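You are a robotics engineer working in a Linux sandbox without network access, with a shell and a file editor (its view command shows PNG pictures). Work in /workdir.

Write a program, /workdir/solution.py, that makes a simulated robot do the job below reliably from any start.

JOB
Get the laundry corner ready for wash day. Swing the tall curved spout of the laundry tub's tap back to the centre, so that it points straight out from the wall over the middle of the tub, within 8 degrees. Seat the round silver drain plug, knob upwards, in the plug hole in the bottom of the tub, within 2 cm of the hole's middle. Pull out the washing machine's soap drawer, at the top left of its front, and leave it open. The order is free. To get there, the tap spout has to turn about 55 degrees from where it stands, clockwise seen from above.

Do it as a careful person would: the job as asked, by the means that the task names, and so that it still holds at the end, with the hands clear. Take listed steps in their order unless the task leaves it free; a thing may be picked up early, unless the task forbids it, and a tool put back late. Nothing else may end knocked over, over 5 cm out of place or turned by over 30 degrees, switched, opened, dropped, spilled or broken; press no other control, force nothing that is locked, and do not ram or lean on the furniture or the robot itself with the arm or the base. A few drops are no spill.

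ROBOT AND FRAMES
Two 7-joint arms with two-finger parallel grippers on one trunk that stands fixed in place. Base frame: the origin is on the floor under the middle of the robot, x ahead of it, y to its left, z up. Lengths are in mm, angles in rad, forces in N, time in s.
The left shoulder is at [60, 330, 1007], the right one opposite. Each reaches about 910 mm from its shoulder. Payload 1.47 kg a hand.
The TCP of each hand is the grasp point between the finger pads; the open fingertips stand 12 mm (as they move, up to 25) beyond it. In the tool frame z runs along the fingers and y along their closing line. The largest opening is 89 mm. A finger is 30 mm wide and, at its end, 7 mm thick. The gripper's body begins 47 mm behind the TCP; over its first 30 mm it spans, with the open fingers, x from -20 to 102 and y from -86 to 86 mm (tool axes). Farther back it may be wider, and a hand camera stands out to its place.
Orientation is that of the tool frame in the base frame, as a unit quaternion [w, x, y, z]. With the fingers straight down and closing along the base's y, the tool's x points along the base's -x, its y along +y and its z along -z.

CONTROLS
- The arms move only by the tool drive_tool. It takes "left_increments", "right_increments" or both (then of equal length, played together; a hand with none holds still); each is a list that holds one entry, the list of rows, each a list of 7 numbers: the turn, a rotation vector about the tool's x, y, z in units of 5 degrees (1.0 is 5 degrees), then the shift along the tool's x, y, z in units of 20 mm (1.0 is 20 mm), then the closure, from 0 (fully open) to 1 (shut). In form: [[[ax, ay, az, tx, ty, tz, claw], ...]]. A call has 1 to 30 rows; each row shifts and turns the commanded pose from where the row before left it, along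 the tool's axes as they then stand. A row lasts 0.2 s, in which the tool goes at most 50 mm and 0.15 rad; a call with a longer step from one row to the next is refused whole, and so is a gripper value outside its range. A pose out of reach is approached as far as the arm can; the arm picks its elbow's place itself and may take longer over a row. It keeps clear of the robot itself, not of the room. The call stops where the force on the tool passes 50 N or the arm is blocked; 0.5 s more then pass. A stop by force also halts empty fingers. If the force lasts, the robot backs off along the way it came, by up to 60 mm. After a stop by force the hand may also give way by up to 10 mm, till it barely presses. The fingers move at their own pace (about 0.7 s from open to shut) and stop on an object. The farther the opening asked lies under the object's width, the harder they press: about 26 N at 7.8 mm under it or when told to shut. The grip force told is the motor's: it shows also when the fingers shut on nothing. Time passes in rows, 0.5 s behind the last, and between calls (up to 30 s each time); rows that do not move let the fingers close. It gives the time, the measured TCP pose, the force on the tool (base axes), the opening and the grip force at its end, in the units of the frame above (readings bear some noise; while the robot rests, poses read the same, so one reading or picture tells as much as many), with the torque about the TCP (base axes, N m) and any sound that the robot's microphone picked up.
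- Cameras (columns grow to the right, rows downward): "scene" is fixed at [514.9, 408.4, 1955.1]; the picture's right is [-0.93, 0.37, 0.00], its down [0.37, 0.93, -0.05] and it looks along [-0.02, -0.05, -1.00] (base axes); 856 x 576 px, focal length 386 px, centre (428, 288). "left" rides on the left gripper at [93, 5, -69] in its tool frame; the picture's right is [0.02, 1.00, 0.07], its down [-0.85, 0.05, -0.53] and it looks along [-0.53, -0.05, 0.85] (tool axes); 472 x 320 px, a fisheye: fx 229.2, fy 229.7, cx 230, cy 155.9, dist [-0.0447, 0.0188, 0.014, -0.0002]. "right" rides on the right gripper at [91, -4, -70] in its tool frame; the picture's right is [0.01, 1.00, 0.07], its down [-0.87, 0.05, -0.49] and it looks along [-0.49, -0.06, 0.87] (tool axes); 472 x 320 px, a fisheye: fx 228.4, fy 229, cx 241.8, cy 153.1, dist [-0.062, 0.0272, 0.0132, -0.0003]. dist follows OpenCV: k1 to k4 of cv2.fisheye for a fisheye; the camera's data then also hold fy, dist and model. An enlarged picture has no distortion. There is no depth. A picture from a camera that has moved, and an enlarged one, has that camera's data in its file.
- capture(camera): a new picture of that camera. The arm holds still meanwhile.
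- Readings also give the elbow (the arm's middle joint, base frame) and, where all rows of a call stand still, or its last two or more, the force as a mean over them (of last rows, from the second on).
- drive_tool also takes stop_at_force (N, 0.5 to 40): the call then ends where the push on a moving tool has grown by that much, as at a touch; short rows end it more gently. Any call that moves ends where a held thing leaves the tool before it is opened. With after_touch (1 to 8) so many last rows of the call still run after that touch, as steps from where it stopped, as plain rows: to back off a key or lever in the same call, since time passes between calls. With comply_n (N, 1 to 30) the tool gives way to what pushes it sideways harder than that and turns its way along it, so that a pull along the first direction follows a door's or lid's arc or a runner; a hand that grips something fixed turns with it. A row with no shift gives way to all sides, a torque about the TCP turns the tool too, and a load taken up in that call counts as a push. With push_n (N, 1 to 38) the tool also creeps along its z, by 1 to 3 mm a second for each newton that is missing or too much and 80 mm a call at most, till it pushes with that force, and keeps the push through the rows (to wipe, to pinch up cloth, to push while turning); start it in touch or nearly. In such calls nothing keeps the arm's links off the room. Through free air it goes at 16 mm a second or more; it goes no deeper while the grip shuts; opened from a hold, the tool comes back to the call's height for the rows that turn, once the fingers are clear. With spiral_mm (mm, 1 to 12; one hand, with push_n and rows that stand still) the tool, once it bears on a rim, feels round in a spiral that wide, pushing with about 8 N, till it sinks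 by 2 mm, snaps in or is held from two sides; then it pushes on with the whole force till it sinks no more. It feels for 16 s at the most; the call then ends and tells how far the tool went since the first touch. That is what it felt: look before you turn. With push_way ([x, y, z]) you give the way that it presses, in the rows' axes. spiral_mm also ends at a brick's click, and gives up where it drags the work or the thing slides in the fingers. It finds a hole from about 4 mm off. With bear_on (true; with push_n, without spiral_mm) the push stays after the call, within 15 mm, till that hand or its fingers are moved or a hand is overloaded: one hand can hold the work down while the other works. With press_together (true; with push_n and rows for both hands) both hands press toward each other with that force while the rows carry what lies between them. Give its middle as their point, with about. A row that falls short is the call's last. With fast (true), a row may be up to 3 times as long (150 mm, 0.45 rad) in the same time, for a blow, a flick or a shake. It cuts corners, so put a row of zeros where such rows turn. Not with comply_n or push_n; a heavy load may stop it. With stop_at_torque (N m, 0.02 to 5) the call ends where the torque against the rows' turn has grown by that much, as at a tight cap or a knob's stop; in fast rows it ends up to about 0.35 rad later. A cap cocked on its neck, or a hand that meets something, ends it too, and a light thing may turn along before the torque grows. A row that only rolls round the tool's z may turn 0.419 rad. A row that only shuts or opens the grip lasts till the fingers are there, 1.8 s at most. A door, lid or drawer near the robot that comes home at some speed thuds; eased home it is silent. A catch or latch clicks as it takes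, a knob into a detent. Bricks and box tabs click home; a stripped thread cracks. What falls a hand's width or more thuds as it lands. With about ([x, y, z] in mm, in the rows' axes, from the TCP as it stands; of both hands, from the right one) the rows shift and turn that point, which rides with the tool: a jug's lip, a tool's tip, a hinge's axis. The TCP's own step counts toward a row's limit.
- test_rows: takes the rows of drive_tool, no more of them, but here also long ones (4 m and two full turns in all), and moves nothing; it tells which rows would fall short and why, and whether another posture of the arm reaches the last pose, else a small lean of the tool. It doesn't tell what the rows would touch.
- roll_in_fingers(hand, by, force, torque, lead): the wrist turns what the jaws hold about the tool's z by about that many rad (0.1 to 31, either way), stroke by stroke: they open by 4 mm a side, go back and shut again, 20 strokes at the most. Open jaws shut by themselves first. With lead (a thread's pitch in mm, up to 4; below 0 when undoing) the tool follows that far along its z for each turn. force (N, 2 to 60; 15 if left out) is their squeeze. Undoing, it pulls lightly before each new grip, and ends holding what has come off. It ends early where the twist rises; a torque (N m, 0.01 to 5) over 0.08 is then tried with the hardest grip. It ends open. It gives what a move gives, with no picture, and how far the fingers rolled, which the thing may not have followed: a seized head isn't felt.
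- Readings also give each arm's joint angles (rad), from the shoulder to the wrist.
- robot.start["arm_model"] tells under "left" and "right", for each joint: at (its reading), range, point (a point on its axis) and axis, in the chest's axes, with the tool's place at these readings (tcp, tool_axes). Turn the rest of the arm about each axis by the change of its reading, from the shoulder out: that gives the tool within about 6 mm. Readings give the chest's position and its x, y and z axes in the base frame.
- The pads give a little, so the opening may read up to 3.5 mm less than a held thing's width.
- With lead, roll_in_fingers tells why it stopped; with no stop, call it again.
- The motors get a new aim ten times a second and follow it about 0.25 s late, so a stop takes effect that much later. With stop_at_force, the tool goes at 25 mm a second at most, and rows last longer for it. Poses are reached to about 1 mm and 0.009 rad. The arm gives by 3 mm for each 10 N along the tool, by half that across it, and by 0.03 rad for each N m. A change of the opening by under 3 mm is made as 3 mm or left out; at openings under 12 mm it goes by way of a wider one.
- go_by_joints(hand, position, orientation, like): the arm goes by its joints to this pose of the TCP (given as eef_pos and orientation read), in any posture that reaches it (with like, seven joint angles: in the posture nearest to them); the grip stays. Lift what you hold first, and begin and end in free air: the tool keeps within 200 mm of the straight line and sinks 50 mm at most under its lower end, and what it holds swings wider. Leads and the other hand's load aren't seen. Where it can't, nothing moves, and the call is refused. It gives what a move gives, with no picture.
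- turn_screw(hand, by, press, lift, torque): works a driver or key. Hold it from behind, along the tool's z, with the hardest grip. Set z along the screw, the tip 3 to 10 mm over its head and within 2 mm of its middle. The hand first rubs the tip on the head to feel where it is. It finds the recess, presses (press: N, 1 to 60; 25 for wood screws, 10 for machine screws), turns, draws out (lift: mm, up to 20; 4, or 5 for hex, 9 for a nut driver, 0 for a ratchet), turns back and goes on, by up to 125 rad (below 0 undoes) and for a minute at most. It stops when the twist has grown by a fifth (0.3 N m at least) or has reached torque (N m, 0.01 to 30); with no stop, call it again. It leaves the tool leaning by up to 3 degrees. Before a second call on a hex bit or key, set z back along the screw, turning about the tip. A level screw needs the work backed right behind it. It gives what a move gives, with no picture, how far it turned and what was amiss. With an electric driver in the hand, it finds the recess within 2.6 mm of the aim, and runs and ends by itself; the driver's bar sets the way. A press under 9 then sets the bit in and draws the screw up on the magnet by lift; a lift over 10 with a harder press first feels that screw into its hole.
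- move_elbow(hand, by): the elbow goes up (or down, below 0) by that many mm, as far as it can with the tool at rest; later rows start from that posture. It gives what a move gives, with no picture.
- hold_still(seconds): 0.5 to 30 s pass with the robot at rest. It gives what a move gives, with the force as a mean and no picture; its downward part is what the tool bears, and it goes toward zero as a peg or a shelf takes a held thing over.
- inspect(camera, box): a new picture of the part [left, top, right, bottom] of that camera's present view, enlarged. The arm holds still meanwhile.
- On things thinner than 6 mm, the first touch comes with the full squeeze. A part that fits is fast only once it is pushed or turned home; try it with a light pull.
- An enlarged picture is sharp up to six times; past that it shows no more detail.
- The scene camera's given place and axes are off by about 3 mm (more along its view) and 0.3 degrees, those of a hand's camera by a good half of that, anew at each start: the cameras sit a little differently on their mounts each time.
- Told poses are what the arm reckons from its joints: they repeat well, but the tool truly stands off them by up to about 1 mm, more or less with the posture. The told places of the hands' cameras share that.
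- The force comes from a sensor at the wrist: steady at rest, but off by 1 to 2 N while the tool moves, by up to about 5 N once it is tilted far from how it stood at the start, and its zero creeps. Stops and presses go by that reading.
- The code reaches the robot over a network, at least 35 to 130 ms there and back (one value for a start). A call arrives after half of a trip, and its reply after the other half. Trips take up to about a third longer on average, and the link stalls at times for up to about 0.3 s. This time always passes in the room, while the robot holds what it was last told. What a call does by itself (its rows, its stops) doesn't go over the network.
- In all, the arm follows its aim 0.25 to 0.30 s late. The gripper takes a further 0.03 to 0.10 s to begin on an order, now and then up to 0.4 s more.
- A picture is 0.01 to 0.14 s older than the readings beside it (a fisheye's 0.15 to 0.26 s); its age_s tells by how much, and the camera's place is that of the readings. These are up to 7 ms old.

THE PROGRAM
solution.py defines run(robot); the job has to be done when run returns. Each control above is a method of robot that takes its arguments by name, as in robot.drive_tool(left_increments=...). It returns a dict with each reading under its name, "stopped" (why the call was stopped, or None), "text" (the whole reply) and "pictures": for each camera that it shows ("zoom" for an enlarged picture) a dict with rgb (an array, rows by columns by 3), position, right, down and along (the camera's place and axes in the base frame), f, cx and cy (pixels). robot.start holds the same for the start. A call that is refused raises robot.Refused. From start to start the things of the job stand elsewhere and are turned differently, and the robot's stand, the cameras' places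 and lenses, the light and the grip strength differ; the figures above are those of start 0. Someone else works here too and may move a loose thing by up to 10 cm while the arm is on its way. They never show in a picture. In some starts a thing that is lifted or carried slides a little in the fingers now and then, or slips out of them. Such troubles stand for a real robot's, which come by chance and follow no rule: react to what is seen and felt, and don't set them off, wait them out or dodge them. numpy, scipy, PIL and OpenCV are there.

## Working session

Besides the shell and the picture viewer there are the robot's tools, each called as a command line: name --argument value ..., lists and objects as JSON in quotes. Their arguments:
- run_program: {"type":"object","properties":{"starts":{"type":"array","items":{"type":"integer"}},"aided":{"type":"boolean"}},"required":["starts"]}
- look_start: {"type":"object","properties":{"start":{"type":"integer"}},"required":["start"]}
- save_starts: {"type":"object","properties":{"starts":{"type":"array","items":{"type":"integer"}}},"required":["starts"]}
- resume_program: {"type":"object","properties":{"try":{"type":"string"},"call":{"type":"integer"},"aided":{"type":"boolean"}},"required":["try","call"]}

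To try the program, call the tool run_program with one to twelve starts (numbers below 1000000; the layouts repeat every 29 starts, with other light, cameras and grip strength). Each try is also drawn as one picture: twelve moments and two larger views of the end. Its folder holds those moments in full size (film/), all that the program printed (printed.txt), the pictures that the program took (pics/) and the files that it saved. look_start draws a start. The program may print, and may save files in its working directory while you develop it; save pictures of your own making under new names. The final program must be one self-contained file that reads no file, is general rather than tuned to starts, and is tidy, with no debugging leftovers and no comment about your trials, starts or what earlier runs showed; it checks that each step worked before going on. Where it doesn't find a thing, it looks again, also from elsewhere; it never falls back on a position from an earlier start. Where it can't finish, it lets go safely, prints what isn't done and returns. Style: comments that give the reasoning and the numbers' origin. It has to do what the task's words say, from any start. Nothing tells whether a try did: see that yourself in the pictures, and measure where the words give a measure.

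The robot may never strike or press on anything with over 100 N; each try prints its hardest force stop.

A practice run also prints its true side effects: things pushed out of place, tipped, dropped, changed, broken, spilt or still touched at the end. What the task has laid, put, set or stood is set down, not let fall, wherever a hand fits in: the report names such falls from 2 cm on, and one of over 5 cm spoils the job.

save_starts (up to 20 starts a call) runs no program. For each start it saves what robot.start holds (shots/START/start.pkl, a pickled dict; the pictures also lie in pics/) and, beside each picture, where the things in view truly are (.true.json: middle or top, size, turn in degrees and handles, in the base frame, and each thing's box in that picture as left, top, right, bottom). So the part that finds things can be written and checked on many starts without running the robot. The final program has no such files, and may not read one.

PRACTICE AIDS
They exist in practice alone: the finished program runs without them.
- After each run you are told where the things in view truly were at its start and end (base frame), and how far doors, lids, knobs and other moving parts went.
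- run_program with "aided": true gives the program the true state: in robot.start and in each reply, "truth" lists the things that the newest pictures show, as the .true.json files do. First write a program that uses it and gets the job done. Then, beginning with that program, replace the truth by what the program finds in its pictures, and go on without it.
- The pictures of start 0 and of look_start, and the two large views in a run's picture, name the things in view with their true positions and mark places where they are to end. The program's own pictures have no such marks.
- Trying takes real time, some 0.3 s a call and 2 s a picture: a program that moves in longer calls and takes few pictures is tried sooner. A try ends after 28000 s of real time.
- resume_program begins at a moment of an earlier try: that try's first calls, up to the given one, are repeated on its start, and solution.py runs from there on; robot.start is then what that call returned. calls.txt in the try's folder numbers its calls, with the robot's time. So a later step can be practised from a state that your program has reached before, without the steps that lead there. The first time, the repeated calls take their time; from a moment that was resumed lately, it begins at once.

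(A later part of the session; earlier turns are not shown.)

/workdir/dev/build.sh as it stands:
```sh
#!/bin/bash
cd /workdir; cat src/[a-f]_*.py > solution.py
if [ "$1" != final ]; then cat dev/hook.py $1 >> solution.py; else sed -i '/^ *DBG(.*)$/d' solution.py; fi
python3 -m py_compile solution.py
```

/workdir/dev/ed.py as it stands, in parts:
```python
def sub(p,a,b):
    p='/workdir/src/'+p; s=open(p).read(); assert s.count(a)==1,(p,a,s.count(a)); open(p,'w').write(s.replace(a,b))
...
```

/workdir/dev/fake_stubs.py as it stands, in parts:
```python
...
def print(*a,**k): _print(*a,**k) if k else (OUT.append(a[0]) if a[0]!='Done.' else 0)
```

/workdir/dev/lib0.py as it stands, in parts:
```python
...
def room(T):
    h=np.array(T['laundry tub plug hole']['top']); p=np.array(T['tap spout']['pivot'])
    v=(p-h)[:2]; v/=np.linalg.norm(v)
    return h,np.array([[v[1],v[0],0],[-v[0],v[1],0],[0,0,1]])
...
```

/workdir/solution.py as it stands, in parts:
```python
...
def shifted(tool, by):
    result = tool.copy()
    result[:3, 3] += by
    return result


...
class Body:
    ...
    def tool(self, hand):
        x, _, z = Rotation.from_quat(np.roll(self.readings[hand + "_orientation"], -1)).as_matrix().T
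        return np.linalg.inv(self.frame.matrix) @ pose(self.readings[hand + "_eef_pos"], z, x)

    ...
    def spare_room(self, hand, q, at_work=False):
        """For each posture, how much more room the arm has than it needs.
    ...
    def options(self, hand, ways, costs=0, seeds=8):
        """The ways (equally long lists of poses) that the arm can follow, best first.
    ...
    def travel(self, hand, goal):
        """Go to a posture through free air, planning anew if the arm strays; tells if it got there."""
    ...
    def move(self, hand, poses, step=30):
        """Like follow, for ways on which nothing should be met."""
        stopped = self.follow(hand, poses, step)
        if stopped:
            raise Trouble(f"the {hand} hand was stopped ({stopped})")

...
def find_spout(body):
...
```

```bash
cd /workdir && cat src/c_arm.py src/d_body.py
```

```text
# ---------------------------------------------------------------- the arms and the room

# Balls that cover the left arm's silhouette (the right one is its mirror image), with all
# joints at zero: link, x, y, z from the shoulder, radius.
ARM_BALLS = np.array([
    (0, 0, 0, -225, 63), (0, 0, 0, -150, 50), (1, 0, 0, -85, 48), (1, 0, -75, -70, 50),
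    (1, 0, -75, 0, 50), (2, 0, 5, 0, 52), (2, 0, 0, 70, 48), (2, 0, 0, 130, 48),
    (3, 10, -20, 200, 46), (3, 35, -20, 255, 44), (3, 52, 0, 293, 48), (4, 52, 85, 293, 50),
    (4, 15, 90, 335, 44), (4, -22, 85, 378, 48), (4, -25, 20, 378, 48), (4, -25, 0, 385, 46),
    (4, -25, 0, 430, 44), (5, -25, 0, 480, 44), (5, -25, 25, 530, 38), (5, -25, 60, 580, 36),
    (5, -25, 60, 635, 42), (6, -25, 0, 635, 44), (6, -60, -10, 628, 44), (6, -98, 0, 618, 46),
    (6, -101, 0, 670, 42)], float)
# The same for the hand, in the tool frame: flange, body, camera and, last, the fingers.
HAND_BALLS = np.array([
    (0, 0, -165, 40), (0, 0, -130, 38), (0, 28, -92, 28), (0, -28, -92, 28), (0, 55, -60, 24),
    (0, -55, -60, 24), (50, 0, -97, 16), (93, 0, -74, 24),
    (0, 62, -35, 24), (0, -62, -35, 24), (0, 45, 3, 20), (0, -45, 3, 20), (0, 0, 8, 20)], float)
FINGER_BALLS = 5
FINGERTIP, FINGER_HALF = 24, 15     # beyond the TCP when nearly shut; half a finger's width
# The arm picks its own elbow, so its links get more room than the hand, whose place is exact.
ARM_ROOM, HAND_ROOM, TRAVEL_ROOM = 15, 6, 25
STRETCHED = 0.45    # the elbow's angle is 0.40 at full stretch; below that it bends backwards

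WALLS = 25          # the tub's sides lean in by this much towards its floor
ROOM_BOXES = np.array([
    [(-900, WALL_Y, -600), (2000, 900, 2000)],
    [(-900, -2000, -600), (SIDE_WALL_X, 900, 2000)],
    [(1110, -2000, -600), (2000, 900, 2000)],                       # counter and shelves
    [(450, -20, 1055), (2000, 900, 2000)],                          # wall cabinet
    [(SIDE_WALL_X, -740, 730), (-335, -410, 1000)],                 # fuse box
    [(SIDE_WALL_X, -370, -600), (-360, -325, 950)],                 # broom
    [(810, 230, 300), (930, WALL_Y, 580)],                          # the machine's water valve
    [(-95, 240, RIM_Z), (95, WALL_Y, 450)],                         # hot and cold taps
    [(TOP_LEFT, TOP_FRONT, -600), (TOP_RIGHT, TOP_BACK, TOP_Z)],
    [(470, -330, -400), (980, TOP_FRONT, 115)],                     # its door
    [(670, -305, 195), (740, TOP_FRONT, 260)],                      # its dial
    [(-TUB_HALF, TUB_FRONT, -600), (TUB_HALF, WALL_Y, 0)],          # the tub's floor and sides
    [(-TUB_HALF, TUB_FRONT, 0), (WALLS - TUB_HALF, WALL_Y, RIM_Z)],
    [(TUB_HALF - WALLS, TUB_FRONT, 0), (TUB_HALF, WALL_Y, RIM_Z)],
    [(-TUB_HALF, TUB_FRONT, 0), (TUB_HALF, TUB_FRONT + WALLS, RIM_Z / 2)],
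    [(-TUB_HALF, TUB_FRONT, 0), (TUB_HALF, TUB_FRONT + WALLS / 2, RIM_Z)],
    [(-TUB_HALF, TUB_BACK - WALLS, 0), (TUB_HALF, WALL_Y, RIM_Z)]], float)
TRUNK_BOXES = np.array([[(-130, -465, 700), (165, 465, 740)],       # base frame: plate, column
                        [(-110, -110, 0), (110, 110, 700)],
                        [(-125, -25, 740), (-75, 25, 2000)]], float)    # and mast


def box_distance(points, boxes):
    nearest = np.inf
    for low, high in boxes:
        gap = np.maximum(np.maximum(low - points, points - high), 0)
        nearest = np.minimum(nearest, np.einsum("...i,...i", gap, gap))
    return np.sqrt(nearest)


def ball_distance(points, balls):
    flat = (cdist(points.reshape(-1, 3), balls[:, :3]) - balls[:, 3]).min(axis=1, initial=np.inf)
    return flat.reshape(points.shape[:-1])


def pose(position, z, x):
    """A tool pose as a 4 x 4 matrix, from where the fingers point (z) and the camera's side (x)."""
    z = unit(z)
    x = unit(x - z * (x @ z))
    matrix = np.eye(4)
    matrix[:3] = np.c_[x, np.cross(z, x), z, position]
    return matrix


def shifted(tool, by):
    result = tool.copy()
    result[:3, 3] += by
    return result


def backed(tool, distance):
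    return shifted(tool, -distance * tool[:3, 2])


def turned(tool, about, degrees):
    """The pose turned round the upright through a point."""
    result = tool.copy()
    result[:3] = turn(Z, degrees) @ shifted(tool, -about)[:3]
    return shifted(result, about)


def between(a, b, count):
    """Evenly spaced poses after a, up to b."""
    twist = Rotation.from_matrix(a[:3, :3].T @ b[:3, :3]).as_rotvec()
    shares = np.arange(1, count + 1)[:, None] / count
    poses = np.tile(a, (count, 1, 1))
    poses[:, :3, :3] = a[:3, :3] @ Rotation.from_rotvec(shares * twist).as_matrix()
    poses[:, :3, 3] += shares * (b - a)[:3, 3]
    return list(poses)


def finely(poses, step, angle):
    """The way through these poses, without the first, in steps of at most so many mm and rad."""
    way = []
    for a, b in zip(poses, poses[1:]):
        twist = Rotation.from_matrix(a[:3, :3].T @ b[:3, :3]).magnitude()
        way += between(a, b, int(max(np.linalg.norm((b - a)[:3, 3]) / step, twist / angle)) + 1)
    return way


class Arm:
    """One arm's kinematics in the base frame, for many postures (rows of joint angles) at once."""

    def __init__(self, start, hand):
        model, chest = start["arm_model"][hand], np.array(start["chest position"])
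        self.low, self.high = np.array(model["range"]).T
        self.low[3] = STRETCHED
        self.points, self.axes = np.array(model["point"]) + chest, unit(np.array(model["axis"]))
        x, _, z = np.array(model["tool_axes"])
        self.tool = pose(np.array(model["tcp"]) + chest, z, x)
        # Turning every joint back by its reading gives the arm with all joints at zero.
        links, points, axes = self.links(-np.array([model["at"]]))
        self.points, self.axes, self.tool = points[0], axes[0], links[0, 7] @ self.tool
        self.shoulder = self.points[0]
        mirror = [1, 1 if hand == "left" else -1, 1]
        self.centres = np.vstack([self.shoulder + ARM_BALLS[:, 1:4] * mirror,
                                  HAND_BALLS[:, :3] @ self.tool[:3, :3].T + self.tool[:3, 3]])
        self.owners = np.r_[ARM_BALLS[:, 0], np.full(len(HAND_BALLS), 7)].astype(int)
        self.radii = np.r_[ARM_BALLS[:, 4], HAND_BALLS[:, 3]]

    def links(self, q):
        """How each link has moved from zero, and each joint's point and axis."""
        links = np.tile(np.eye(4), (len(q), 8, 1, 1))
        for i, (point, axis) in enumerate(zip(self.points, self.axes)):
            cross, angle = np.cross(np.eye(3), axis), q[:, i, None, None]
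            change = np.sin(angle) * cross + (1 - np.cos(angle)) * (cross @ cross)
            links[:, i + 1, :3, :3] += change
            links[:, i + 1, :3, 3] -= change @ point
            links[:, i + 1] = links[:, i] @ links[:, i + 1]
        turns = links[:, :7, :3, :3]
        return (links, np.einsum("njab,jb->nja", turns, self.points) + links[:, :7, :3, 3],
                np.einsum("njab,jb->nja", turns, self.axes))

    def tools(self, q):
        return self.links(q)[0][:, 7] @ self.tool

    def balls(self, q):
        links = self.links(q)[0][:, self.owners]
        return np.einsum("njab,jb->nja", links[..., :3, :3], self.centres) + links[..., :3, 3]

    def elbow_up(self, q):
        """1 with the elbow right above the line from shoulder to wrist, 0 beside it, -1 under it."""
        points = self.links(q)[1] - self.shoulder
        return (unit(np.cross(points[:, 3], points[:, 5])) * unit(np.cross(Z, points[:, 5]))).sum(1)

    def apart(self, a, b):
        """By how much two postures differ at the most, anywhere along the arm."""
        return np.linalg.norm(np.subtract(*self.balls(np.array([a, b]))), axis=1).max()

    def hops(self, a, b):
        """A straight joint move, cut into pieces that go_by_joints will keep to."""
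        tools = self.tools(np.linspace(a, b, 15))
        places = tools[:, :3, 3]
        stray = np.linalg.norm(places - np.linspace(places[0], places[-1], 15), axis=1).max()
        sag = places[[0, -1], 2].min() - places[:, 2].min()
        # It allows 200 and 50 mm for these two. It may also settle for the posture that is
        # nearest to the present one, so that must not be far from the one asked.
        nearest = self.reach(a[None], tools[-1:], 20)[0][0]
        if abs(b - a).max() < 0.2 or stray < 150 and sag < 35 and self.apart(nearest, b) < 60:
            return [b]
        return self.hops(a, (a + b) / 2) + self.hops((a + b) / 2, b)

    def reach(self, q, goals, rounds):
        """Postures near q with the tool at the goals (damped least squares), and which got there."""
        lever = 250     # mm that weigh as much as a radian: about the hand's length
        for remaining in range(rounds, -1, -1):
            links, points, axes = self.links(q)
            tools = links[:, 7] @ self.tool
            twist = goals[:, :3, :3] @ tools[:, :3, :3].transpose(0, 2, 1)
            sine = (twist - twist.transpose(0, 2, 1))[:, [2, 0, 1], [1, 2, 0]]
            angle = np.arctan2(np.linalg.norm(sine, axis=1), np.einsum("nii->n", twist) - 1)
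            error = np.hstack([(goals - tools)[:, :3, 3] / lever, unit(sine) * angle[:, None]])
            if not remaining:
                return q, np.linalg.norm(error, axis=1) < 1 / lever
            rates = np.dstack([np.cross(axes, tools[:, None, :3, 3] - points) / lever, axes])
            square = rates.transpose(0, 2, 1) @ rates + 1e-3 * np.eye(6)
            step = (rates @ np.linalg.solve(square, error[..., None]))[..., 0]
            step /= np.maximum(1, 2 * abs(step).max(axis=1, keepdims=True))
            q = np.clip(q + step, self.low, self.high)


class Trouble(Exception):
    """A step can't go on as planned."""


def other(hand):
    return "right" if hand == "left" else "left"


class Body:
    """The robot with its newest readings, moved and looking in the corner frame."""

    def __init__(self, robot):
        self.robot, self.readings = robot, dict(robot.start)
        self.arms = {hand: Arm(robot.start, hand) for hand in HANDS}
        self.frame = self.scene_frame = Frame(0, 0, 0, 0)
        self.closure = dict.fromkeys(HANDS, 0.0)
        self.rest = {hand: self.joints(hand) for hand in HANDS}
        self.first_tool = {hand: self.tool(hand) for hand in HANDS}
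        self.commanded = dict(self.first_tool)      # base frame; rows count from these poses
        self.first_view = {camera: View(picture, self.frame)
                           for camera, picture in robot.start["pictures"].items()}
        self.random = np.random.default_rng(0)
        # What can change in the room, kept up to date by the steps.
        self.spout, self.drawer, self.loose = 0.0, 0.0, np.zeros((0, 4))

    def joints(self, hand):
        return np.array(self.readings[hand + "_joint angles"], float)

    def width(self, hand):
        return self.readings[hand + "_width"]

    def shoulder(self, hand):
        return self.frame.from_base(self.arms[hand].shoulder)

    def tool(self, hand):
        x, _, z = Rotation.from_quat(np.roll(self.readings[hand + "_orientation"], -1)).as_matrix().T
        return np.linalg.inv(self.frame.matrix) @ pose(self.readings[hand + "_eef_pos"], z, x)

    # ---- planning

    def spare_room(self, hand, q, at_work=False):
        """For each posture, how much more room the arm has than it needs.

        At work the fingers may touch things, and the other arm will be in its resting posture.
        """
        arm, idle = self.arms[hand], other(hand)
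        idle_q = self.rest[idle] if at_work else self.joints(idle)
        used = slice(2, -FINGER_BALLS if at_work else None)     # the first two balls never move
        everything = arm.balls(q)
        centres, radii, owners = everything[:, used], arm.radii[used], arm.owners[used]
        here = self.frame.from_base(centres)
        drawer = [[(PANEL_X[0], PANEL_Y - self.drawer, PANEL_Z[0]),
                   (PANEL_X[1], PANEL_Y, PANEL_Z[1])]]
        spout = spout_axis(self.spout)[::2]
        other_arm = self.frame.from_base(self.arms[idle].balls(idle_q[None])[0])
        balls = np.vstack([self.loose, np.c_[spout, np.full(len(spout), TUBE_R + 3)],
                           np.c_[other_arm, arm.radii + ARM_ROOM]])
        room = np.minimum(box_distance(here, np.vstack([ROOM_BOXES, drawer])),
                          ball_distance(here, balls))
        # The robot swerves near its own parts, so they get a wider berth.
        room = np.minimum(room, box_distance(centres, TRUNK_BOXES) - 10)
        inner, outer = arm.owners <= 2, owners >= 5
        gaps = np.linalg.norm(centres[:, outer, None] - everything[:, None, inner], axis=3)
        room[:, outer] = np.minimum(room[:, outer], (gaps - arm.radii[inner]).min(axis=2) - 10)
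        return (room - radii - np.where(owners == 7, HAND_ROOM, ARM_ROOM)).min(axis=1)

    def rehearse(self, hand, q, ways):
        """Follow each way from its posture: a merit for each, -inf where that can't be done."""
        arm, goals = self.arms[hand], self.frame.matrix @ ways
        alive, worst = np.arange(len(q)), np.full((len(q), 4), np.inf)
        for k in range(ways.shape[1]):
            after, there = arm.reach(q, goals[alive, k], 6)
            room = self.spare_room(hand, after, at_work=True)
            play = np.minimum(after - arm.low, arm.high - after)
            play[:, 3] += 0.1       # STRETCHED is no stop
            play, jump = play.min(axis=1), abs(after - q).max(axis=1)
            elbow = arm.elbow_up(after)     # go_by_joints shuns postures with the elbow down
            worst[alive] = np.minimum(worst[alive], np.c_[room, play, elbow, -jump])
            good = there & (room > 0) & (play > 0.08) & (elbow > 0.1) & (jump < 0.8)
            q, alive = after[good], alive[good]
            if not len(alive):
                break
        # Room counts up to 35 mm, play in the joints up to 0.5 rad and the elbow's rise up to
        # 30 degrees; fast joints count against.
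        merit = np.full(len(ways), -np.inf)
        merit[alive] = np.minimum(worst[alive], [35, 0.5, 0.5, 0]) @ [1, 40, 30, 20]
        return merit

    def options(self, hand, ways, costs=0, seeds=8):
        """The ways (equally long lists of poses) that the arm can follow, best first.

        Each is given as (index of the way, posture to begin it in, merit).
        """
        arm, now, ways = self.arms[hand], self.joints(hand), np.array(ways)
        costs = np.broadcast_to(costs, len(ways))
        index = np.repeat(np.arange(len(ways)), seeds)
        first = self.frame.matrix @ ways[index, 0]
        # Seeds: the present posture, and elbow-up ones that face the goal, with any wrist.
        q = self.random.uniform([-0.8, 0, -1.2, 0.8, -2.5, -1, -2.5],
                                [0.8, 1.2, 1.2, 2.2, 2.5, 2, 2.5], (len(index), 7))
        q[1::2, 2::2] *= 0.2
        q[:, 0] += np.radians(bearing((first[:, :3, 3] - arm.shoulder).T)) * arm.axes[0, 2]
        q[::seeds] = now
        q, there = arm.reach(q, first, 45)
        q, index = q[there], index[there]
        if not len(q):
            return []
        merit = self.rehearse(hand, q, ways[index]) - costs[index]
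        merit -= 3 * np.linalg.norm((q - now) * [1, 1, 1, 1, 1, 1, 0.5], axis=1)
        return [(index[i], q[i], merit[i]) for i in np.argsort(-merit) if np.isfinite(merit[i])]

    def route(self, hand, goal):
        """Postures with free straight joint moves between them, from here to the goal, or None."""
        arm, ends = self.arms[hand], np.array([self.joints(hand), goal])
        at_ends = self.spare_room(hand, ends) - 3

        def free(a, b, margin):
            # Travel keeps a margin more room than work does, but for the last of the way to it.
            q = np.linspace(a, b, int(abs(b - a).max() / 0.04) + 2)
            wanted = np.minimum(margin, (at_ends + 1.6 * margin * cdist(q, ends)).min(axis=1))
            return (self.spare_room(hand, q) >= wanted).all()

        def straightened(stops):
            for _ in range(150):
                i = self.random.integers(1, len(stops) - 1)
                before, stop, after = stops[i - 1:i + 2]
                nearer = stop + ((before + after) / 2 - stop) * self.random.random(7) ** 3
                if len(stops) > 3 and free(before, after, TRAVEL_ROOM):
                    del stops[i]
                elif all(free(nearer, end, TRAVEL_ROOM + 10) for end in (before, after)):
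                    stops[i] = nearer
            return stops[1:]

        if free(*ends, TRAVEL_ROOM):
            return [goal]
        # Two trees grow from the ends towards ever wilder postures until they see each other.
        # If that takes long the place is tight, and short steps and a smaller margin are tried.
        trees = [[[ends[0]]], [[ends[1]]]]
        for count in range(2000):
            mine, theirs = trees[count % 2], trees[1 - count % 2]
            margin = TRAVEL_ROOM * min(1, 500 / (count + 1))
            aim = ends[0] + self.random.random(7) * (ends[1] - ends[0])
            aim = np.clip(self.random.normal(aim, count % 500 / 500), arm.low + 0.1, arm.high - 0.1)
            branch = min(mine, key=lambda b: np.linalg.norm(b[-1] - aim))
            if count > 250:
                aim = branch[-1] + self.random.random() * (aim - branch[-1])
            if free(branch[-1], aim, margin):
                mine.append(branch + [aim])
                facing = min(theirs, key=lambda b: np.linalg.norm(b[-1] - aim))
                if free(aim, facing[-1], margin):
                    return straightened((mine[-1] + facing[::-1])[::-1 if count % 2 else 1])
        return None

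    # ---- moving

    def _note(self, hand, reply, way):
        """Take in the reply to a move along a way, and keep track of the commanded pose."""
        self.readings.update(reply)
        measured, self.commanded[hand] = self.frame.matrix @ self.tool(hand), way[-1]
        if "on the row's line" in reply["text"]:
            self.commanded[hand] = min(finely(way, 0.3, 0.01),
                                       key=lambda p: np.linalg.norm((p - measured)[:3, 3]))
        elif reply["stopped"] or "now the measured" in reply["text"]:
            self.commanded[hand] = measured
        return reply["stopped"]

    def _hop(self, hand, goal):
        """One call of go_by_joints; tells whether the arm came close to the posture asked."""
        tool = self.arms[hand].tools(goal[None])[0]
        quaternion = np.roll(Rotation.from_matrix(tool[:3, :3]).as_quat(), 1)
        try:
            reply = self.robot.go_by_joints(hand=hand, position=tool[:3, 3].tolist(),
                                            orientation=quaternion.tolist(), like=goal.tolist())
        except self.robot.Refused:
            return False
        if self._note(hand, reply, [self.commanded[hand], tool]):
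            raise Trouble(f"the {hand} arm was stopped on its way ({reply['stopped']})")
        return self.is_at(hand, goal)

    def is_at(self, hand, q):
        return self.arms[hand].apart(self.joints(hand), q) < ARM_ROOM

    def travel(self, hand, goal):
        """Go to a posture through free air, planning anew if the arm strays; tells if it got there."""
        for _ in range(12):
            stops = None if self.is_at(hand, goal) else self.route(hand, goal)
            if stops is None:
                break
            legs = zip([self.joints(hand), *stops], stops)
            if all(self._hop(hand, q) for a, b in legs for q in self.arms[hand].hops(a, b)):
                break
        return self.is_at(hand, goal)

    def park(self, hand):
        if not self.travel(hand, self.rest[hand]):
            self.rest[hand] = self.joints(hand)     # so that the other arm plans round it
            raise Trouble(f"the {hand} arm finds no clear way to its rest")

    def choose_rest(self, hand):
        """Find a folded posture, as far round to the arm's own side as there is room, and take it."""
        ahead, outwards = self.frame.axes.T @ X, 1 if hand == "left" else -1
        styles = list(itertools.product(range(0, 76, 15), range(-135, 136, 45)))
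        ways = [[pose(self.shoulder(hand) + 320 * turn(Z, outwards * side) @ ahead + 200 * Z, -Z,
                      turn(Z, outwards * side + roll) @ ahead)] for side, roll in styles]
        for _, q, _ in self.options(hand, ways, [-side / 3 for side, _ in styles], 3)[:6]:
            if self.travel(hand, q):
                break
        self.rest[hand] = self.joints(hand)

    def begin(self, hand, options):
        """Go to the beginning of the best option that can be got to, and tell its way's index."""
        self.park(other(hand))
        for index, q, _ in options[:6]:
            if self.travel(hand, q):
                return index
        raise Trouble(f"the {hand} arm finds no clear way there")

    def follow(self, hand, poses, step=30, **feel):
        """Drive the tool through the poses, step mm a row; gives why it was stopped, or None."""
        way = finely([self.commanded[hand], *(self.frame.matrix @ poses)], step,
                     min(0.14, step / 200))
        for part in (way[i:i + 30] for i in range(0, len(way), 30)):
            rows = []
            for a, b in zip([self.commanded[hand], *part], part):
                change = np.linalg.inv(a) @ b
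                twist = Rotation.from_matrix(change[:3, :3]).as_rotvec(degrees=True)
                rows.append(np.r_[twist / 5, change[:3, 3] / 20, self.closure[hand]].tolist())
            reply = self.robot.drive_tool(**{hand + "_increments": [rows]}, **feel)
            if self._note(hand, reply, [self.commanded[hand], *part]):
                return reply["stopped"]
            if np.linalg.norm(reply[hand + "_eef_pos"] - part[-1][:3, 3]) > 25:
                return "it fell short"
        return None

    def move(self, hand, poses, step=30):
        """Like follow, for ways on which nothing should be met."""
        stopped = self.follow(hand, poses, step)
        if stopped:
            raise Trouble(f"the {hand} hand was stopped ({stopped})")

    def touch(self, hand, goal):
        """Creep towards the goal until something is felt: 4 N, twice the sensor's error."""
        return self.follow(hand, [goal], 2.5, stop_at_force=4)

    def grip(self, hand, opening):
        """Set the jaws' opening (0 to squeeze) and tell the width that they come to."""
        self.closure[hand] = max(0.0, 1 - opening / WIDE)
        rows = [[0] * 6 + [self.closure[hand]]] * 3     # the fingers may begin 0.5 s late
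        reply = self.robot.drive_tool(**{hand + "_increments": [rows]})
        self._note(hand, reply, [self.commanded[hand]])
        return self.width(hand)

    # ---- looking

    def look(self, camera, points):
        """An enlarged picture of the part of a camera's view that holds these points."""
        points, view = self.frame.to_base(points), self.first_view[camera]
        if camera in HANDS:     # take the points along with the hand to where its first view was
            back = self.first_tool[camera] @ np.linalg.inv(self.frame.matrix @ self.tool(camera))
            points = points @ back[:3, :3].T + back[:3, 3]
        pixels, size = view.pixels(points), np.array(view.rgb.shape[1::-1])
        half = np.minimum(np.maximum(1.05 * np.ptp(pixels, axis=0), size[1] / 6), size) / 2
        middle = np.clip((pixels.min(axis=0) + pixels.max(axis=0)) / 2, half, size - half)
        box = np.r_[middle - half, middle + half].round().astype(int).tolist()
        # The scene camera's own error drops out in the frame that was fitted to its picture.
        return View(self.robot.inspect(camera=camera, box=box)["pictures"]["zoom"],
                    self.frame if camera in HANDS else self.scene_frame)

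    def aim(self, hand, target, eye):
        """Bring the hand's camera to the eye, facing the target; False if it can't get there."""
        camera = (np.linalg.inv(self.first_tool[hand]) @ np.r_[self.first_view[hand].eye, 1])[:3]
        sight = pose(camera, turn(Y, -15) @ Z, X)   # this line of sight passes clear of the fingers
        ways = [[pose(eye, target - eye, turn(Z, roll) @ X) @ np.linalg.inv(sight)]
                for roll in range(15, 360, 30)]
        self.park(other(hand))
        postures = [q for _, q, _ in self.options(hand, ways) if self.spare_room(hand, q[None]) > 10]
        return any(self.travel(hand, q) for q in postures[:3])

    def views(self, points, stations):
        """Pictures of the points from one station (camera, eye) after another, as they are asked for."""
        for camera, eye in stations:
            if camera == "scene" or self.aim(camera, points.mean(axis=0), np.array(eye, float)):
                yield self.look(camera, points)
```

```bash
cd /workdir && cat src/e_find.py
```

```text
# ---------------------------------------------------------------- finding the things

SCENE = ("scene", None)
# Where the plug can lie: the surface's corners and height, and hand-camera stations over it.
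SURFACES = [((TOP_LEFT - 20, TOP_FRONT - 20), (TOP_RIGHT + 20, TOP_BACK + 20), TOP_Z,
             [("right", (700, -250, 700)), ("left", (480, -150, 700))]),
            ((-TUB_HALF, TUB_FRONT), (TUB_HALF, TUB_BACK), 0,
             [("left", (0, -100, 480)), ("left", (100, -200, 560))])]


def block(low, high):
    return np.array(list(itertools.product(*zip(low, high))), float)


def survey(body):
    """Set the corner frame: roughly from afar, then on the plug hole as seen from close by."""
    # Until the walls are known the arms stay put, so "elsewhere" is the other cameras.
    fresh = (body.robot.capture(camera=c)["pictures"][c] for c in ("scene", *HANDS))
    for picture in itertools.chain([body.first_view["scene"].picture], fresh):
        frame, support = find_corner(picture)
        DBG("corner", frame.numbers, support)
        if support > 0.4:       # the arms may hide half of the outline
            break
    else:
        raise Trouble("the tub and the washing machine are not to be seen")
    body.frame = body.scene_frame = frame
    # Resting arms keep out of the scene camera's view of the plug hole.
    sight = np.linspace(0 * Z, frame.from_base(body.first_view["scene"].eye), 25)
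    body.loose = np.c_[sight, np.full(len(sight), 2 * PLUG_R)]
    for hand in ("right", "left"):
        body.choose_rest(hand)
    body.loose = np.zeros((0, 4))
    find_spout(body)
    stations = [("left", eye) for eye in ((0, -30, 300), (0, -100, 380), (60, -160, 480))]
    for view in body.views(block((-65, -65, 0), (65, 65, 0)), stations):
        (_, place), = view.search([DRAIN], (-70, -70), (70, 70), 0, 1.5, 1)
        place = view.fit(lambda n: moved(DRAIN, n), place)
        DBG("drain", body.frame.to_base(place), view.support(moved(DRAIN, place)))
        if view.support(moved(DRAIN, place)) > 0.6 and np.linalg.norm(place) < 35:
            body.frame = Frame(*frame.to_base(place), frame.numbers[3])
            return
    raise Trouble("the plug hole is not to be seen")


def find_spout(body):
    for hand in HANDS:
        body.park(hand)
    angles = np.arange(-75, 75, 0.5)
    sweep = np.vstack([spout_axis(angle) + up * Z for angle in angles[::20] for up in (-20, 30)])
    for view in body.views(sweep, [SCENE, ("left", (0, -220, 720)), ("left", (150, -250, 650))]):
        angle = best_of(view, lambda a: spout_outline(a, view.eye), angles, 0.45, play=5)
        if angle is not None:
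            body.spout = angle
            return angle
    raise Trouble("the spout is not to be seen")


def find_drawer(body):
    x, y, z = np.mean(LEDGE_X), PANEL_Y - max(body.drawer, 20), LEDGE_Z[1]
    stations = [(hand, (x, y - out, z + up)) for hand in ("right", "left")
                for out, up in ((130, 200), (90, 260), (60, 340))]
    for view in body.views(block((x - 120, y - 70, z - 30), (x + 120, PANEL_Y, z + 70)), stations):
        opening = best_of(view, drawer_outline, np.arange(-12, 215), 0.37, play=1)
        if opening is not None:
            body.drawer = opening
            return opening
    raise Trouble("the drawer is not to be seen")


def note_loose_things(body, view):
    """The coloured things on the machine's top, as balls piled up to a cup's height (85 mm)."""
    image, places = view.plan((TOP_LEFT + 15, TOP_FRONT + 15), (TOP_RIGHT - 15, TOP_BACK - 15),
                              TOP_Z + 40, 15)
    colour = coloured(image)
    things = places[colour & (cv2.blur(1.0 * colour, (3, 3)) > 0.3)]    # lone specks are reflections
    body.loose = np.vstack([np.c_[things + up * Z, np.full(len(things), 18)] for up in (-5, 28)])


def find_plug(body):
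    """Look on the machine and in the tub: with the scene camera, then with the hands'."""
    for hand in HANDS:
        body.park(hand)
    for by_hand in (False, True):
        for low, high, floor, stations in SURFACES:
            area = block((*low, floor), (*high, floor))
            for view in body.views(area, stations if by_hand else [SCENE]):
                if floor == TOP_Z:
                    note_loose_things(body, view)
                plug = plug_in(view, low, high, floor)
                if plug is not None:
                    return plug
    raise Trouble("no upright plug is to be seen on the machine or in the tub")


def plug_close_up(body, hand, near):
    """Where the plug under the hand is now; None if it isn't within 25 mm of where it should be."""
    reach = PLUG_R + 25
    view = body.look(hand, moved(ring(reach), near)[:, :3])
    return plug_in(view, near[:2] - reach, near[:2] + reach, near[2])
```

```bash
cd /workdir && cat src/f_steps.py
```

```text
# ---------------------------------------------------------------- holding

def take_hold(body, hand, thickness, name):
    """Squeeze, and check by the width that it is this thing, give or take a slanting grip."""
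    if not 0.5 * thickness < body.grip(hand, 0) < 1.6 * thickness:
        raise Trouble(f"the fingers missed the {name}")


def haul(body, hand, poses):
    """Move what is held along its guide at 50 mm a second, and make up for the arm's give."""
    body.move(hand, poses, 10)
    last = poses[-1] @ np.linalg.inv(poses[-2])
    stride = (poses[-1] - poses[-2])[:3, 3]
    lag = (poses[-1] - body.tool(hand))[:3, 3] @ unit(stride)
    if lag > 3:
        onward = finely([poses[-1], last @ poses[-1]], 1, 1)
        body.move(hand, [onward[min(int(lag), len(onward)) - 1]], 10)


def let_go(body, hand, retreat):
    """Open by half, which is enough to come free and touches nothing beside; then back off."""
    body.grip(hand, WIDE / 2 + 5)
    body.move(hand, retreat, 20)
    body.grip(hand, WIDE)


# ---------------------------------------------------------------- the plug

HOVER = 75      # from this far back the camera sees the whole plug between the open fingers
TIP_GAP = 4     # between the fingertips and the disc, while they hold the knob
EASY = -25      # the merit of a low carry with fair room and a tilt of 45 degrees


def knob_grasp(plug, heading, tilt):
    """The hand on the plug's knob, its fingers tilted from upright towards the heading."""
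    out, sin, cos = turn(Z, heading) @ X, np.sin(np.radians(tilt)), np.cos(np.radians(tilt))
    z, x = sin * out - cos * Z, cos * out + sin * Z
    # The fingers' lowest corner stays 11 mm under the knob's middle, which leaves that gap.
    # The more they tilt, the nearer to that corner the knob has to lie.
    off_centre = min(7, tilt / 5)
    depth = (11 - (FINGER_HALF - off_centre) * sin) / cos
    return pose(plug + KNOB_Z * Z + off_centre * x - (FINGERTIP - depth) * z, z, x)


def carry_poses(plug, goal, heading, tilt, swing, lift):
    """Hover, grasp, lifted, across, over the goal and set down; the plug stays level throughout."""
    grasp = knob_grasp(plug, heading, tilt)
    lifted, over = plug + lift * Z, goal + 30 * Z
    # Into the tub the way leads down as soon as the hand is well inside the rim.
    share = 1 - 100 / plug[0] if plug[2] - goal[2] > 100 and plug[0] > TUB_HALF else 0.85
    across = lifted + share * (goal - plug) * [1, 1, 0]
    stations = ((lifted, 0), (across, share * swing), (over, swing), (goal, swing))
    return [backed(grasp, HOVER), grasp] + [shifted(turned(grasp, plug, by), place - plug)
                                            for place, by in stations]


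def carry_way(*arguments):
    poses = carry_poses(*arguments)
    poses.append(backed(poses[-1], HOVER))
    legs = zip(poses, poses[1:], (2, 2, 14, 7, 1, 2))
    return poses[:1] + [step for a, b, count in legs for step in between(a, b, count)]


def crowding(body, way):
    """How deep the fingers and the plug in them reach into the loose things, summed over a way."""
    balls, way = np.vstack([HAND_BALLS[-FINGER_BALLS:], (0, 0, FINGERTIP, PLUG_R)]), np.array(way)
    centres = np.einsum("nab,jb->nja", way[:, :3, :3], balls[:, :3]) + way[:, None, :3, 3]
    return (balls[:, 3] - ball_distance(centres, body.loose)).max(axis=1, initial=0).sum()


def plan_carry(body, hand, plug, goal):
    """How this hand can best carry the plug there, tilting no more than it must to reach.

    Gives a merit (-inf if it can't), the styles of carrying and their options.
    """
    facing, facing_goal = (bearing(place - body.shoulder(hand)) for place in (plug, goal))
    headings = facing + np.arange(-120, 121, 20)
    best = -np.inf, [], []
    for tilt in (0, 7, 14, 22, 32, 45, 60, 70, 80):
        grasps = [knob_grasp(plug, heading, tilt) for heading in headings]
        reachable = {i for i, _, _ in body.options(hand, [[backed(g, HOVER), g] for g in grasps])}
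        styles = [(headings[i], tilt, facing_goal - facing + extra, lift)
                  for i in reachable for extra in (0, -40, 40, -80, 80) for lift in (45, 115)]
        if not styles:
            continue
        ways = [carry_way(plug, goal, *style) for style in styles]
        # The high way, over the other things, is dearer: a plug that slips should not fall far.
        costs = [tilt + abs(swing) / 15 + lift / 3 + 2 * crowding(body, way)
                 for (_, _, swing, lift), way in zip(styles, ways)]
        options = body.options(hand, ways, costs, 4)
        if options and options[0][2] > best[0]:
            best = options[0][2], styles, options
        elif best[0] > EASY:
            break
    return best


def choose_carry(body, plug):
    """Who carries the plug where: to the hole, or else to where the left hand can take it over."""
    edge = PLUG_R + 25
    spots = np.array([(x, y, TOP_Z) for x in range(TOP_LEFT + edge, TOP_RIGHT - edge, 40)
                      for y in range(TOP_FRONT + edge, TOP_BACK - edge, 40)], float)
    far = np.linalg.norm(spots - body.shoulder("left"), axis=1)
    usable = far < np.linalg.norm(plug - body.shoulder("left")) - 15
    usable &= (ball_distance(spots, body.loose) > 2 * PLUG_R) & (plug[0] > TUB_HALF)
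    relays = itertools.product(spots[usable][np.argsort(far[usable])][:3], HANDS[::-1])
    plans = []
    for goal, hand in [(0 * Z, "left"), *relays]:
        plans.append((*plan_carry(body, hand, plug, goal), hand, goal))
        if plans[-1][0] > EASY:
            break
    merit, *plan = max(plans, key=lambda entry: entry[0])
    if merit == -np.inf:
        raise Trouble("the plug lies out of reach")
    return plan


def pick_up(body, hand, plug, style):
    """From the hover: take the knob and tell where the plug stood, or None if it has moved off."""
    hover = body.tool(hand)
    for opening in (62, 45):    # wide for the second look; then so that the tips are over the disc
        seen = plug_close_up(body, hand, plug)
        if seen is None or np.linalg.norm(seen - plug) > 20:
            let_go(body, hand, [hover])
            return None
        plug, grasp = seen, knob_grasp(seen, *style[:2])
        body.closure[hand] = 1 - opening / WIDE
        body.move(hand, [shifted(grasp, 22 * Z)], 20)       # the tips are still above the knob
    # The camera is least sure of distance, so the height is taken from a touch on the disc.
    if body.touch(hand, shifted(grasp, -22 * Z)):
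        DBG("felt", (body.tool(hand) - grasp)[:3, 3])
        body.move(hand, [shifted(grasp, ((body.tool(hand) - grasp)[2, 3] + TIP_GAP) * Z)])
    take_hold(body, hand, KNOB_WIDTH, "plug's knob")
    return plug


def set_down(body, hand, down):
    """Lower the plug by feel, so that it stands before the fingers open."""
    body.move(hand, [shifted(down, 25 * Z)])
    body.touch(hand, shifted(down, -22 * Z))
    DBG("set", (body.tool(hand) - down)[:3, 3])
    let_go(body, hand, [backed(down, HOVER)])


def carry(body, hand, plug, goal, style):
    _, grasp, lifted, across, over, down = carry_poses(plug, goal, *style)
    stopped = body.follow(hand, [lifted], 15) or body.follow(hand, [across, over], 45)
    if body.width(hand) < KNOB_WIDTH / 3:
        raise Trouble("the plug slipped out of the fingers")
    if stopped:
        # Still holding it: put it on the surface below, or else back where it came from.
        here = body.tool(hand)
        if here[0, 3] < TUB_HALF - 100:
            set_down(body, hand, shifted(here, (down - here)[2, 3] * Z))
        else:
            body.move(hand, [lifted])
            set_down(body, hand, grasp)
        raise Trouble(f"the hand with the plug was stopped ({stopped})")
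    set_down(body, hand, down)


def seat_plug(body):
    plug = find_plug(body)
    for _ in range(6):
        # Within 10 mm, half of what is allowed, the disc lies wholly inside the drain's ring.
        if np.linalg.norm(plug[:2]) < 10:
            return
        styles, options, hand, goal = choose_carry(body, plug)
        style = styles[body.begin(hand, options)]
        DBG("carry", hand, goal, np.round(style), options[0][2])
        plug = pick_up(body, hand, plug, style)
        if plug is not None:
            carry(body, hand, plug, goal, style)
            plug = plug_close_up(body, hand, goal)
        if plug is None:
            plug = find_plug(body)
    raise Trouble("the plug doesn't come to lie in its hole")


# ---------------------------------------------------------------- the spout

def spout_way(start, end, skew, pitch, camera):
    """Approach, grasp, swing and retreat; the hand holds the upright piece over the mouth."""
    out = turn(Z, start) @ -Y
    tube = PIVOT + SPOUT_REACH * out + (SPOUT_BEND_Z - FINGER_HALF - 2) * Z
    z = np.cos(np.radians(pitch)) * turn(Z, skew) @ -out - np.sin(np.radians(pitch)) * Z
    grasp = pose(tube - 8 * z, z, camera * Z)
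    arc = [turned(grasp, PIVOT, angle - start) for angle in np.linspace(start, end, 9)]
    return [backed(grasp, 60), backed(grasp, 30), *arc, backed(arc[-1], 30), backed(arc[-1], 60)]


def plan_swing(body):
    """Go to the spout, for the whole swing or else for as much of it as one grip allows."""
    styles = list(itertools.product(range(-80, 41, 10), (-15, 0, 15, 30), (1, -1)))
    costs = [abs(skew) / 10 + abs(pitch) / 2 - 3 * camera for skew, pitch, camera in styles]
    for hand in HANDS:
        for end in body.spout * np.array([0, 0.35, 0.6, 0.8]):
            ways = [spout_way(body.spout, end, *style) for style in styles]
            angle, body.spout = body.spout, 180     # it moves with the hand, so it isn't in its way
            options = body.options(hand, ways, costs)
            body.spout = angle
            if options:
                DBG("spout style", hand, end, styles[options[0][0]], options[0][2])
                return hand, ways[body.begin(hand, options)], end
    raise Trouble("no hand can get at the spout")


def centre_spout(body):
    for _ in range(6):
        if abs(find_spout(body)) < 3.5:     # leaves over half of the 8 degrees for the camera's error
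            return
        hand, way, end = plan_swing(body)
        body.touch(hand, way[2])
        take_hold(body, hand, 2 * TUBE_R, "spout")
        haul(body, hand, way[3:-2])
        body.spout = end
        let_go(body, hand, way[-2:])
    raise Trouble("the spout doesn't stay in the centre")


# ---------------------------------------------------------------- the drawer

RUNNERS = 200       # how far the drawer can slide
FINGER_GAP = 62     # from this opening on a finger fits between the panel and the machine's top


def ledge_way(start, end, skew, pitch, camera):
    """Approach, grasp, pull and retreat; the hand pinches the ledge from above and below."""
    level = turn(Z, skew) @ Y
    z = turn(Z, skew) @ turn(X, -pitch) @ Y
    # The fingers' nearest corner keeps 3 mm off the panel; a slanting hand takes the near end.
    gap = 3 + FINGER_HALF * abs(level[0]) - 20 * z[2] * level[1]
    tip = np.array([np.mean(LEDGE_X) - 35 * level[0], PANEL_Y - start - gap, np.mean(LEDGE_Z)])
    grasp = pose(tip - FINGERTIP * z + 12 * z[2] * Z, z, camera * np.cross(Z, z))
    pulled = shifted(grasp, (start - end) * Y)
    return [backed(grasp, 50), grasp, *between(grasp, pulled, 6), backed(pulled, 40)]


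def panel_way(start, end, tilt, lean, camera):
    """The same for a hand that takes the panel's top edge from above, once that stands out."""
    z = turn(X, lean) @ turn(Y, tilt) @ -Z
    # 40 mm left of the middle lies the tray's widest compartment, which takes the inner finger.
    tip = np.array([np.mean(PANEL_X) - 40, PANEL_Y - start + PANEL_THICK / 2, PANEL_Z[1] - 16])
    grasp = pose(tip - FINGERTIP * z, z, camera * X)
    pulled = shifted(grasp, (start - end) * Y)
    return [shifted(grasp, 60 * Z), grasp, *between(grasp, pulled, 6), shifted(pulled, 60 * Z)]


def fully_open(body):
    """How far to pull: all the way, unless the panel would come within 3 mm of the robot's trunk."""
    edge = line((PANEL_X[0], PANEL_Y, PANEL_Z[0]), (PANEL_X[1], PANEL_Y, PANEL_Z[0]))[:, :3]
    for opening in range(RUNNERS):
        if box_distance(body.frame.to_base(edge - opening * Y), TRUNK_BOXES).min() < 3:
            return opening
    return RUNNERS


def plan_pull(body, goal):
    """Go to the drawer. Where the trunk leaves no room for the whole pull by the handle, the
    handle is pulled until the panel can be taken from above."""
    # After a whole pull, a hand that slants by more than 45 degrees would be wedged in.
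    plans = [(ledge_way, np.ptp(LEDGE_Z), range(-45, 46, 15), [0], goal)]
    if body.drawer > FINGER_GAP:
        plans.insert(0, (panel_way, PANEL_THICK, (0, -20, 20), [0], goal))
    else:
        plans += [(ledge_way, np.ptp(LEDGE_Z), range(-75, 76, 15), pitches, FINGER_GAP + more)
                  for pitches in ([0], [12, 24]) for more in (25, 10)]
    for way_of, thickness, skews, pitches, end in plans:
        styles = list(itertools.product(skews, pitches, (1, -1)))
        ways = [way_of(body.drawer, end, *style) for style in styles]
        costs = [abs(skew) / 3 + pitch for skew, pitch, _ in styles]
        for hand in ("right", "left"):
            options = body.options(hand, ways, costs, 40)
            if options:
                DBG("drawer style", hand, way_of.__name__[:5], end, styles[options[0][0]], options[0][2])
                return hand, ways[body.begin(hand, options)], thickness, end
    raise Trouble("no hand can get at the drawer")


def open_drawer(body):
    goal = fully_open(body)
    for _ in range(5):
        if find_drawer(body) > goal - 20:   # half a metre from its origin the frame may be 10 off
            return
        hand, way, thickness, end = plan_pull(body, goal)
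        body.grip(hand, thickness + 28)
        body.touch(hand, way[1])
        take_hold(body, hand, thickness, "drawer")
        body.drawer = end
        haul(body, hand, way[2:-2])
        # The last piece goes by feel, and the drawer is eased off whatever stops it.
        if body.touch(hand, shifted(way[-2], -10 * Y) if end == goal else way[-2]):
            body.move(hand, [shifted(body.tool(hand), 4 * Y)])
        let_go(body, hand, [shifted(way[-1], (body.tool(hand) - way[-2])[1, 3] * Y)])
    raise Trouble("the drawer doesn't stay out")


# ---------------------------------------------------------------- the job

def come_free(body):
    """Open any hand that is at work, where it stands, and draw it back."""
    for hand in HANDS:
        if body.closure[hand] > 0:
            here = body.tool(hand)
            body.follow(hand, [here])       # takes the strain out of the arm
            body.grip(hand, WIDE / 2)
            body.follow(hand, [backed(here, 50)], 10, stop_at_force=15)
            body.grip(hand, WIDE)


def attempt(body, step, tries):
    """Do a step, beginning it anew after trouble; gives the last trouble, or None once it's done."""
    for _ in range(tries):
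        try:
            return step(body)
        except (Trouble, body.robot.Refused) as trouble:
            reason = str(trouble)
            print(f"Setback: {reason}.")
            come_free(body)
    return reason


def clear_hands(body):
    for hand in HANDS:
        body.park(hand)


def run(robot):
    body = Body(robot)
    jobs = {seat_plug: "seating the plug", centre_spout: "centring the spout",
            open_drawer: "opening the drawer", clear_hands: "clearing the hands"}
    undone = dict.fromkeys(jobs, attempt(body, survey, 2))
    if not any(undone.values()):
        # The plug goes in while the spout is still out of the arm's way. Each step begins with
        # a look and does nothing if all is well, so the repeats at the end are the final check.
        for step in (seat_plug, centre_spout, open_drawer, seat_plug, centre_spout, clear_hands):
            undone[step] = attempt(body, step, 5)
    report = [f"Not done: {jobs[step]} ({reason})." for step, reason in undone.items() if reason]
    print("\n".join(report) or "Done.")
```

```bash
cd /workdir && cat dev/ed.py && dev/build.sh final && awk 'length>100 {print FILENAME": "FNR": "length": "$0}' solution.py; grep -n "DBG\|TRUTH\|truth" solution.py; python3 -m pyflakes solution.py 2>&1 | head; python3 - <<'E'
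import re,ast,collections
s=open('solution.py').read()
t=ast.parse(s)
names=[]
for n in ast.walk(t):
    if isinstance(n,(ast.FunctionDef,ast.ClassDef)): names.append(n.name)
for n in t.body:
    if isinstance(n,ast.Assign):
        for x in ast.walk(n):
            if isinstance(x,ast.Name) and isinstance(x.ctx,ast.Store): names.append(x.id)
for n in set(names):
    c=len(re.findall(r'\b'+n+r'\b',s))
    if c<2: print('unused',n)
E
grep -n "DRAIN_RINGS" solution.py; ls; ls tries 2>/dev/null | tail -5
```

```text
def sub(p,a,b):
    p='/workdir/src/'+p; s=open(p).read(); assert s.count(a)==1,(p,a,s.count(a)); open(p,'w').write(s.replace(a,b))
def span(p,a,b,new):
    p='/workdir/src/'+p; s=open(p).read(); i=s.index(a); j=s.index(b,i) if b else len(s); open(p,'w').write(s[:i]+new+s[j:])
A,B,C,D,E,F='a_head.py b_see.py c_arm.py d_body.py e_find.py f_steps.py'.split()
solution.py: 180: 101:         """An outline's pixels, their normals (towards the light side) and which have such a side."""
solution.py: 457: 101:         """1 with the elbow right above the line from shoulder to wrist, 0 beside it, -1 under it."""
solution.py: 479: 101:         """Postures near q with the tool at the goals (damped least squares), and which got there."""
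solution.py: 532: 101:         x, _, z = Rotation.from_quat(np.roll(self.readings[hand + "_orientation"], -1)).as_matrix().T
solution.py: 680: 103:         """Go to a posture through free air, planning anew if the arm strays; tells if it got there."""
solution.py: 696: 102:         """Find a folded posture, as far round to the arm's own side as there is room, and take it."""
solution.py: 772: 101:         postures = [q for _, q, _ in self.options(hand, ways) if self.spare_room(hand, q[None]) > 10]
solution.py: 776: 105:         """Pictures of the points from one station (camera, eye) after another, as they are asked for."""
solution.py: 854: 101:     things = places[colour & (cv2.blur(1.0 * colour, (3, 3)) > 0.3)]    # lone specks are reflections
solution.py: 1086: 102:         if abs(find_spout(body)) < 3.5:     # leaves over half of the 8 degrees for the camera's error
solution.py: 1126: 101:     """How far to pull: all the way, unless the panel would come within 3 mm of the robot's trunk."""
solution.py: 1187: 101:     """Do a step, beginning it anew after trouble; gives the last trouble, or None once it's done."""
python3.13: No module named pyflakes
unused run
26:DRAIN_RINGS = (20.4, 30.7, 45.0)    # the black gap's two edges, and the chrome ring's outside
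136:DRAIN = np.vstack([ring(DRAIN_RINGS[0], 0, -1, 24), ring(DRAIN_RINGS[1], 0, 1, 24)])
__pycache__
dev
pics
runs
shots
solution.py
src
start0
```

```bash
cd /workdir && python3 - <<'E'
exec(open('dev/ed.py').read())
sub(A,'''DRAIN_RINGS = (20.4, 30.7, 45.0)    # the black gap's two edges, and the chrome ring's outside''','''DRAIN_RINGS = (20.4, 30.7)          # the two edges of the black gap in the plug hole''')
sub(B,'''"""An outline's pixels, their normals (towards the light side) and which have such a side."""''','''"""An outline's pixels, their normals (to the light side) and which have such a side."""''')
sub(C,'''"""1 with the elbow right above the line from shoulder to wrist, 0 beside it, -1 under it."""''','''"""1 with the elbow above the line from shoulder to wrist, 0 beside it, -1 under it."""''')
sub(C,'''"""Postures near q with the tool at the goals (damped least squares), and which got there."""''','''"""Postures near q with the tool at the goals (damped least squares); which got there."""''')
sub(D,'''        x, _, z = Rotation.from_quat(np.roll(self.readings[hand + "_orientation"], -1)).as_matrix().T
''','''        quaternion = np.roll(self.readings[hand + "_orientation"], -1)      # scipy puts w last
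        x, _, z = Rotation.from_quat(quaternion).as_matrix().T
''')
sub(D,'''"""Go to a posture through free air, planning anew if the arm strays; tells if it got there."""''','''"""Go to a posture through free air, planning anew if the arm strays; True once there."""''')
sub(D,'''"""Find a folded posture, as far round to the arm's own side as there is room, and take it."""''','''"""Take a folded posture, as far round to the arm's own side as there is room."""''')
sub(D,'''        postures = [q for _, q, _ in self.options(hand, ways) if self.spare_room(hand, q[None]) > 10]
        return any(self.travel(hand, q) for q in postures[:3])''','''        roomy = [q for _, q, _ in self.options(hand, ways) if self.spare_room(hand, q[None]) > 10]
        return any(self.travel(hand, q) for q in roomy[:3])''')
sub(D,'''"""Pictures of the points from one station (camera, eye) after another, as they are asked for."""''','''"""Pictures of the points from one station (camera, eye) after another, on demand."""''')
sub(E,'''    things = places[colour & (cv2.blur(1.0 * colour, (3, 3)) > 0.3)]    # lone specks are reflections''','''    things = places[colour & (cv2.blur(1.0 * colour, (3, 3)) > 0.3)]    # lone specks are glints''')
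sub(F,'''        if abs(find_spout(body)) < 3.5:     # leaves over half of the 8 degrees for the camera's error
''','''        # This leaves over half of the 8 degrees for the camera's error.
        if abs(find_spout(body)) < 3.5:
''')
sub(F,'''"""How far to pull: all the way, unless the panel would come within 3 mm of the robot's trunk."""''','''"""How far to pull: all the way, unless the panel would come within 3 mm of the trunk."""''')
sub(F,'''"""Do a step, beginning it anew after trouble; gives the last trouble, or None once it's done."""''','''"""Do a step, beginning it anew after trouble; gives the last trouble, or None once done."""''')
sub(F,'''body.move(hand, [shifted(body.tool(hand), 4 * Y)])''','''body.move(hand, [shifted(body.tool(hand), 6 * Y)])''')
E
dev/build.sh final && awk 'length>100' solution.py; grep -c "" solution.py; grep -n "DBG\|truth\|open(\|import" solution.py; cp solution.py dev/final_a.py
```

```text
1216
9:import itertools
11:import cv2
12:import numpy as np
13:from scipy.ndimage import map_coordinates
14:from scipy.optimize import least_squares
15:from scipy.spatial.distance import cdist
16:from scipy.spatial.transform import Rotation
1127:def fully_open(body):
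1158:    goal = fully_open(body)
```

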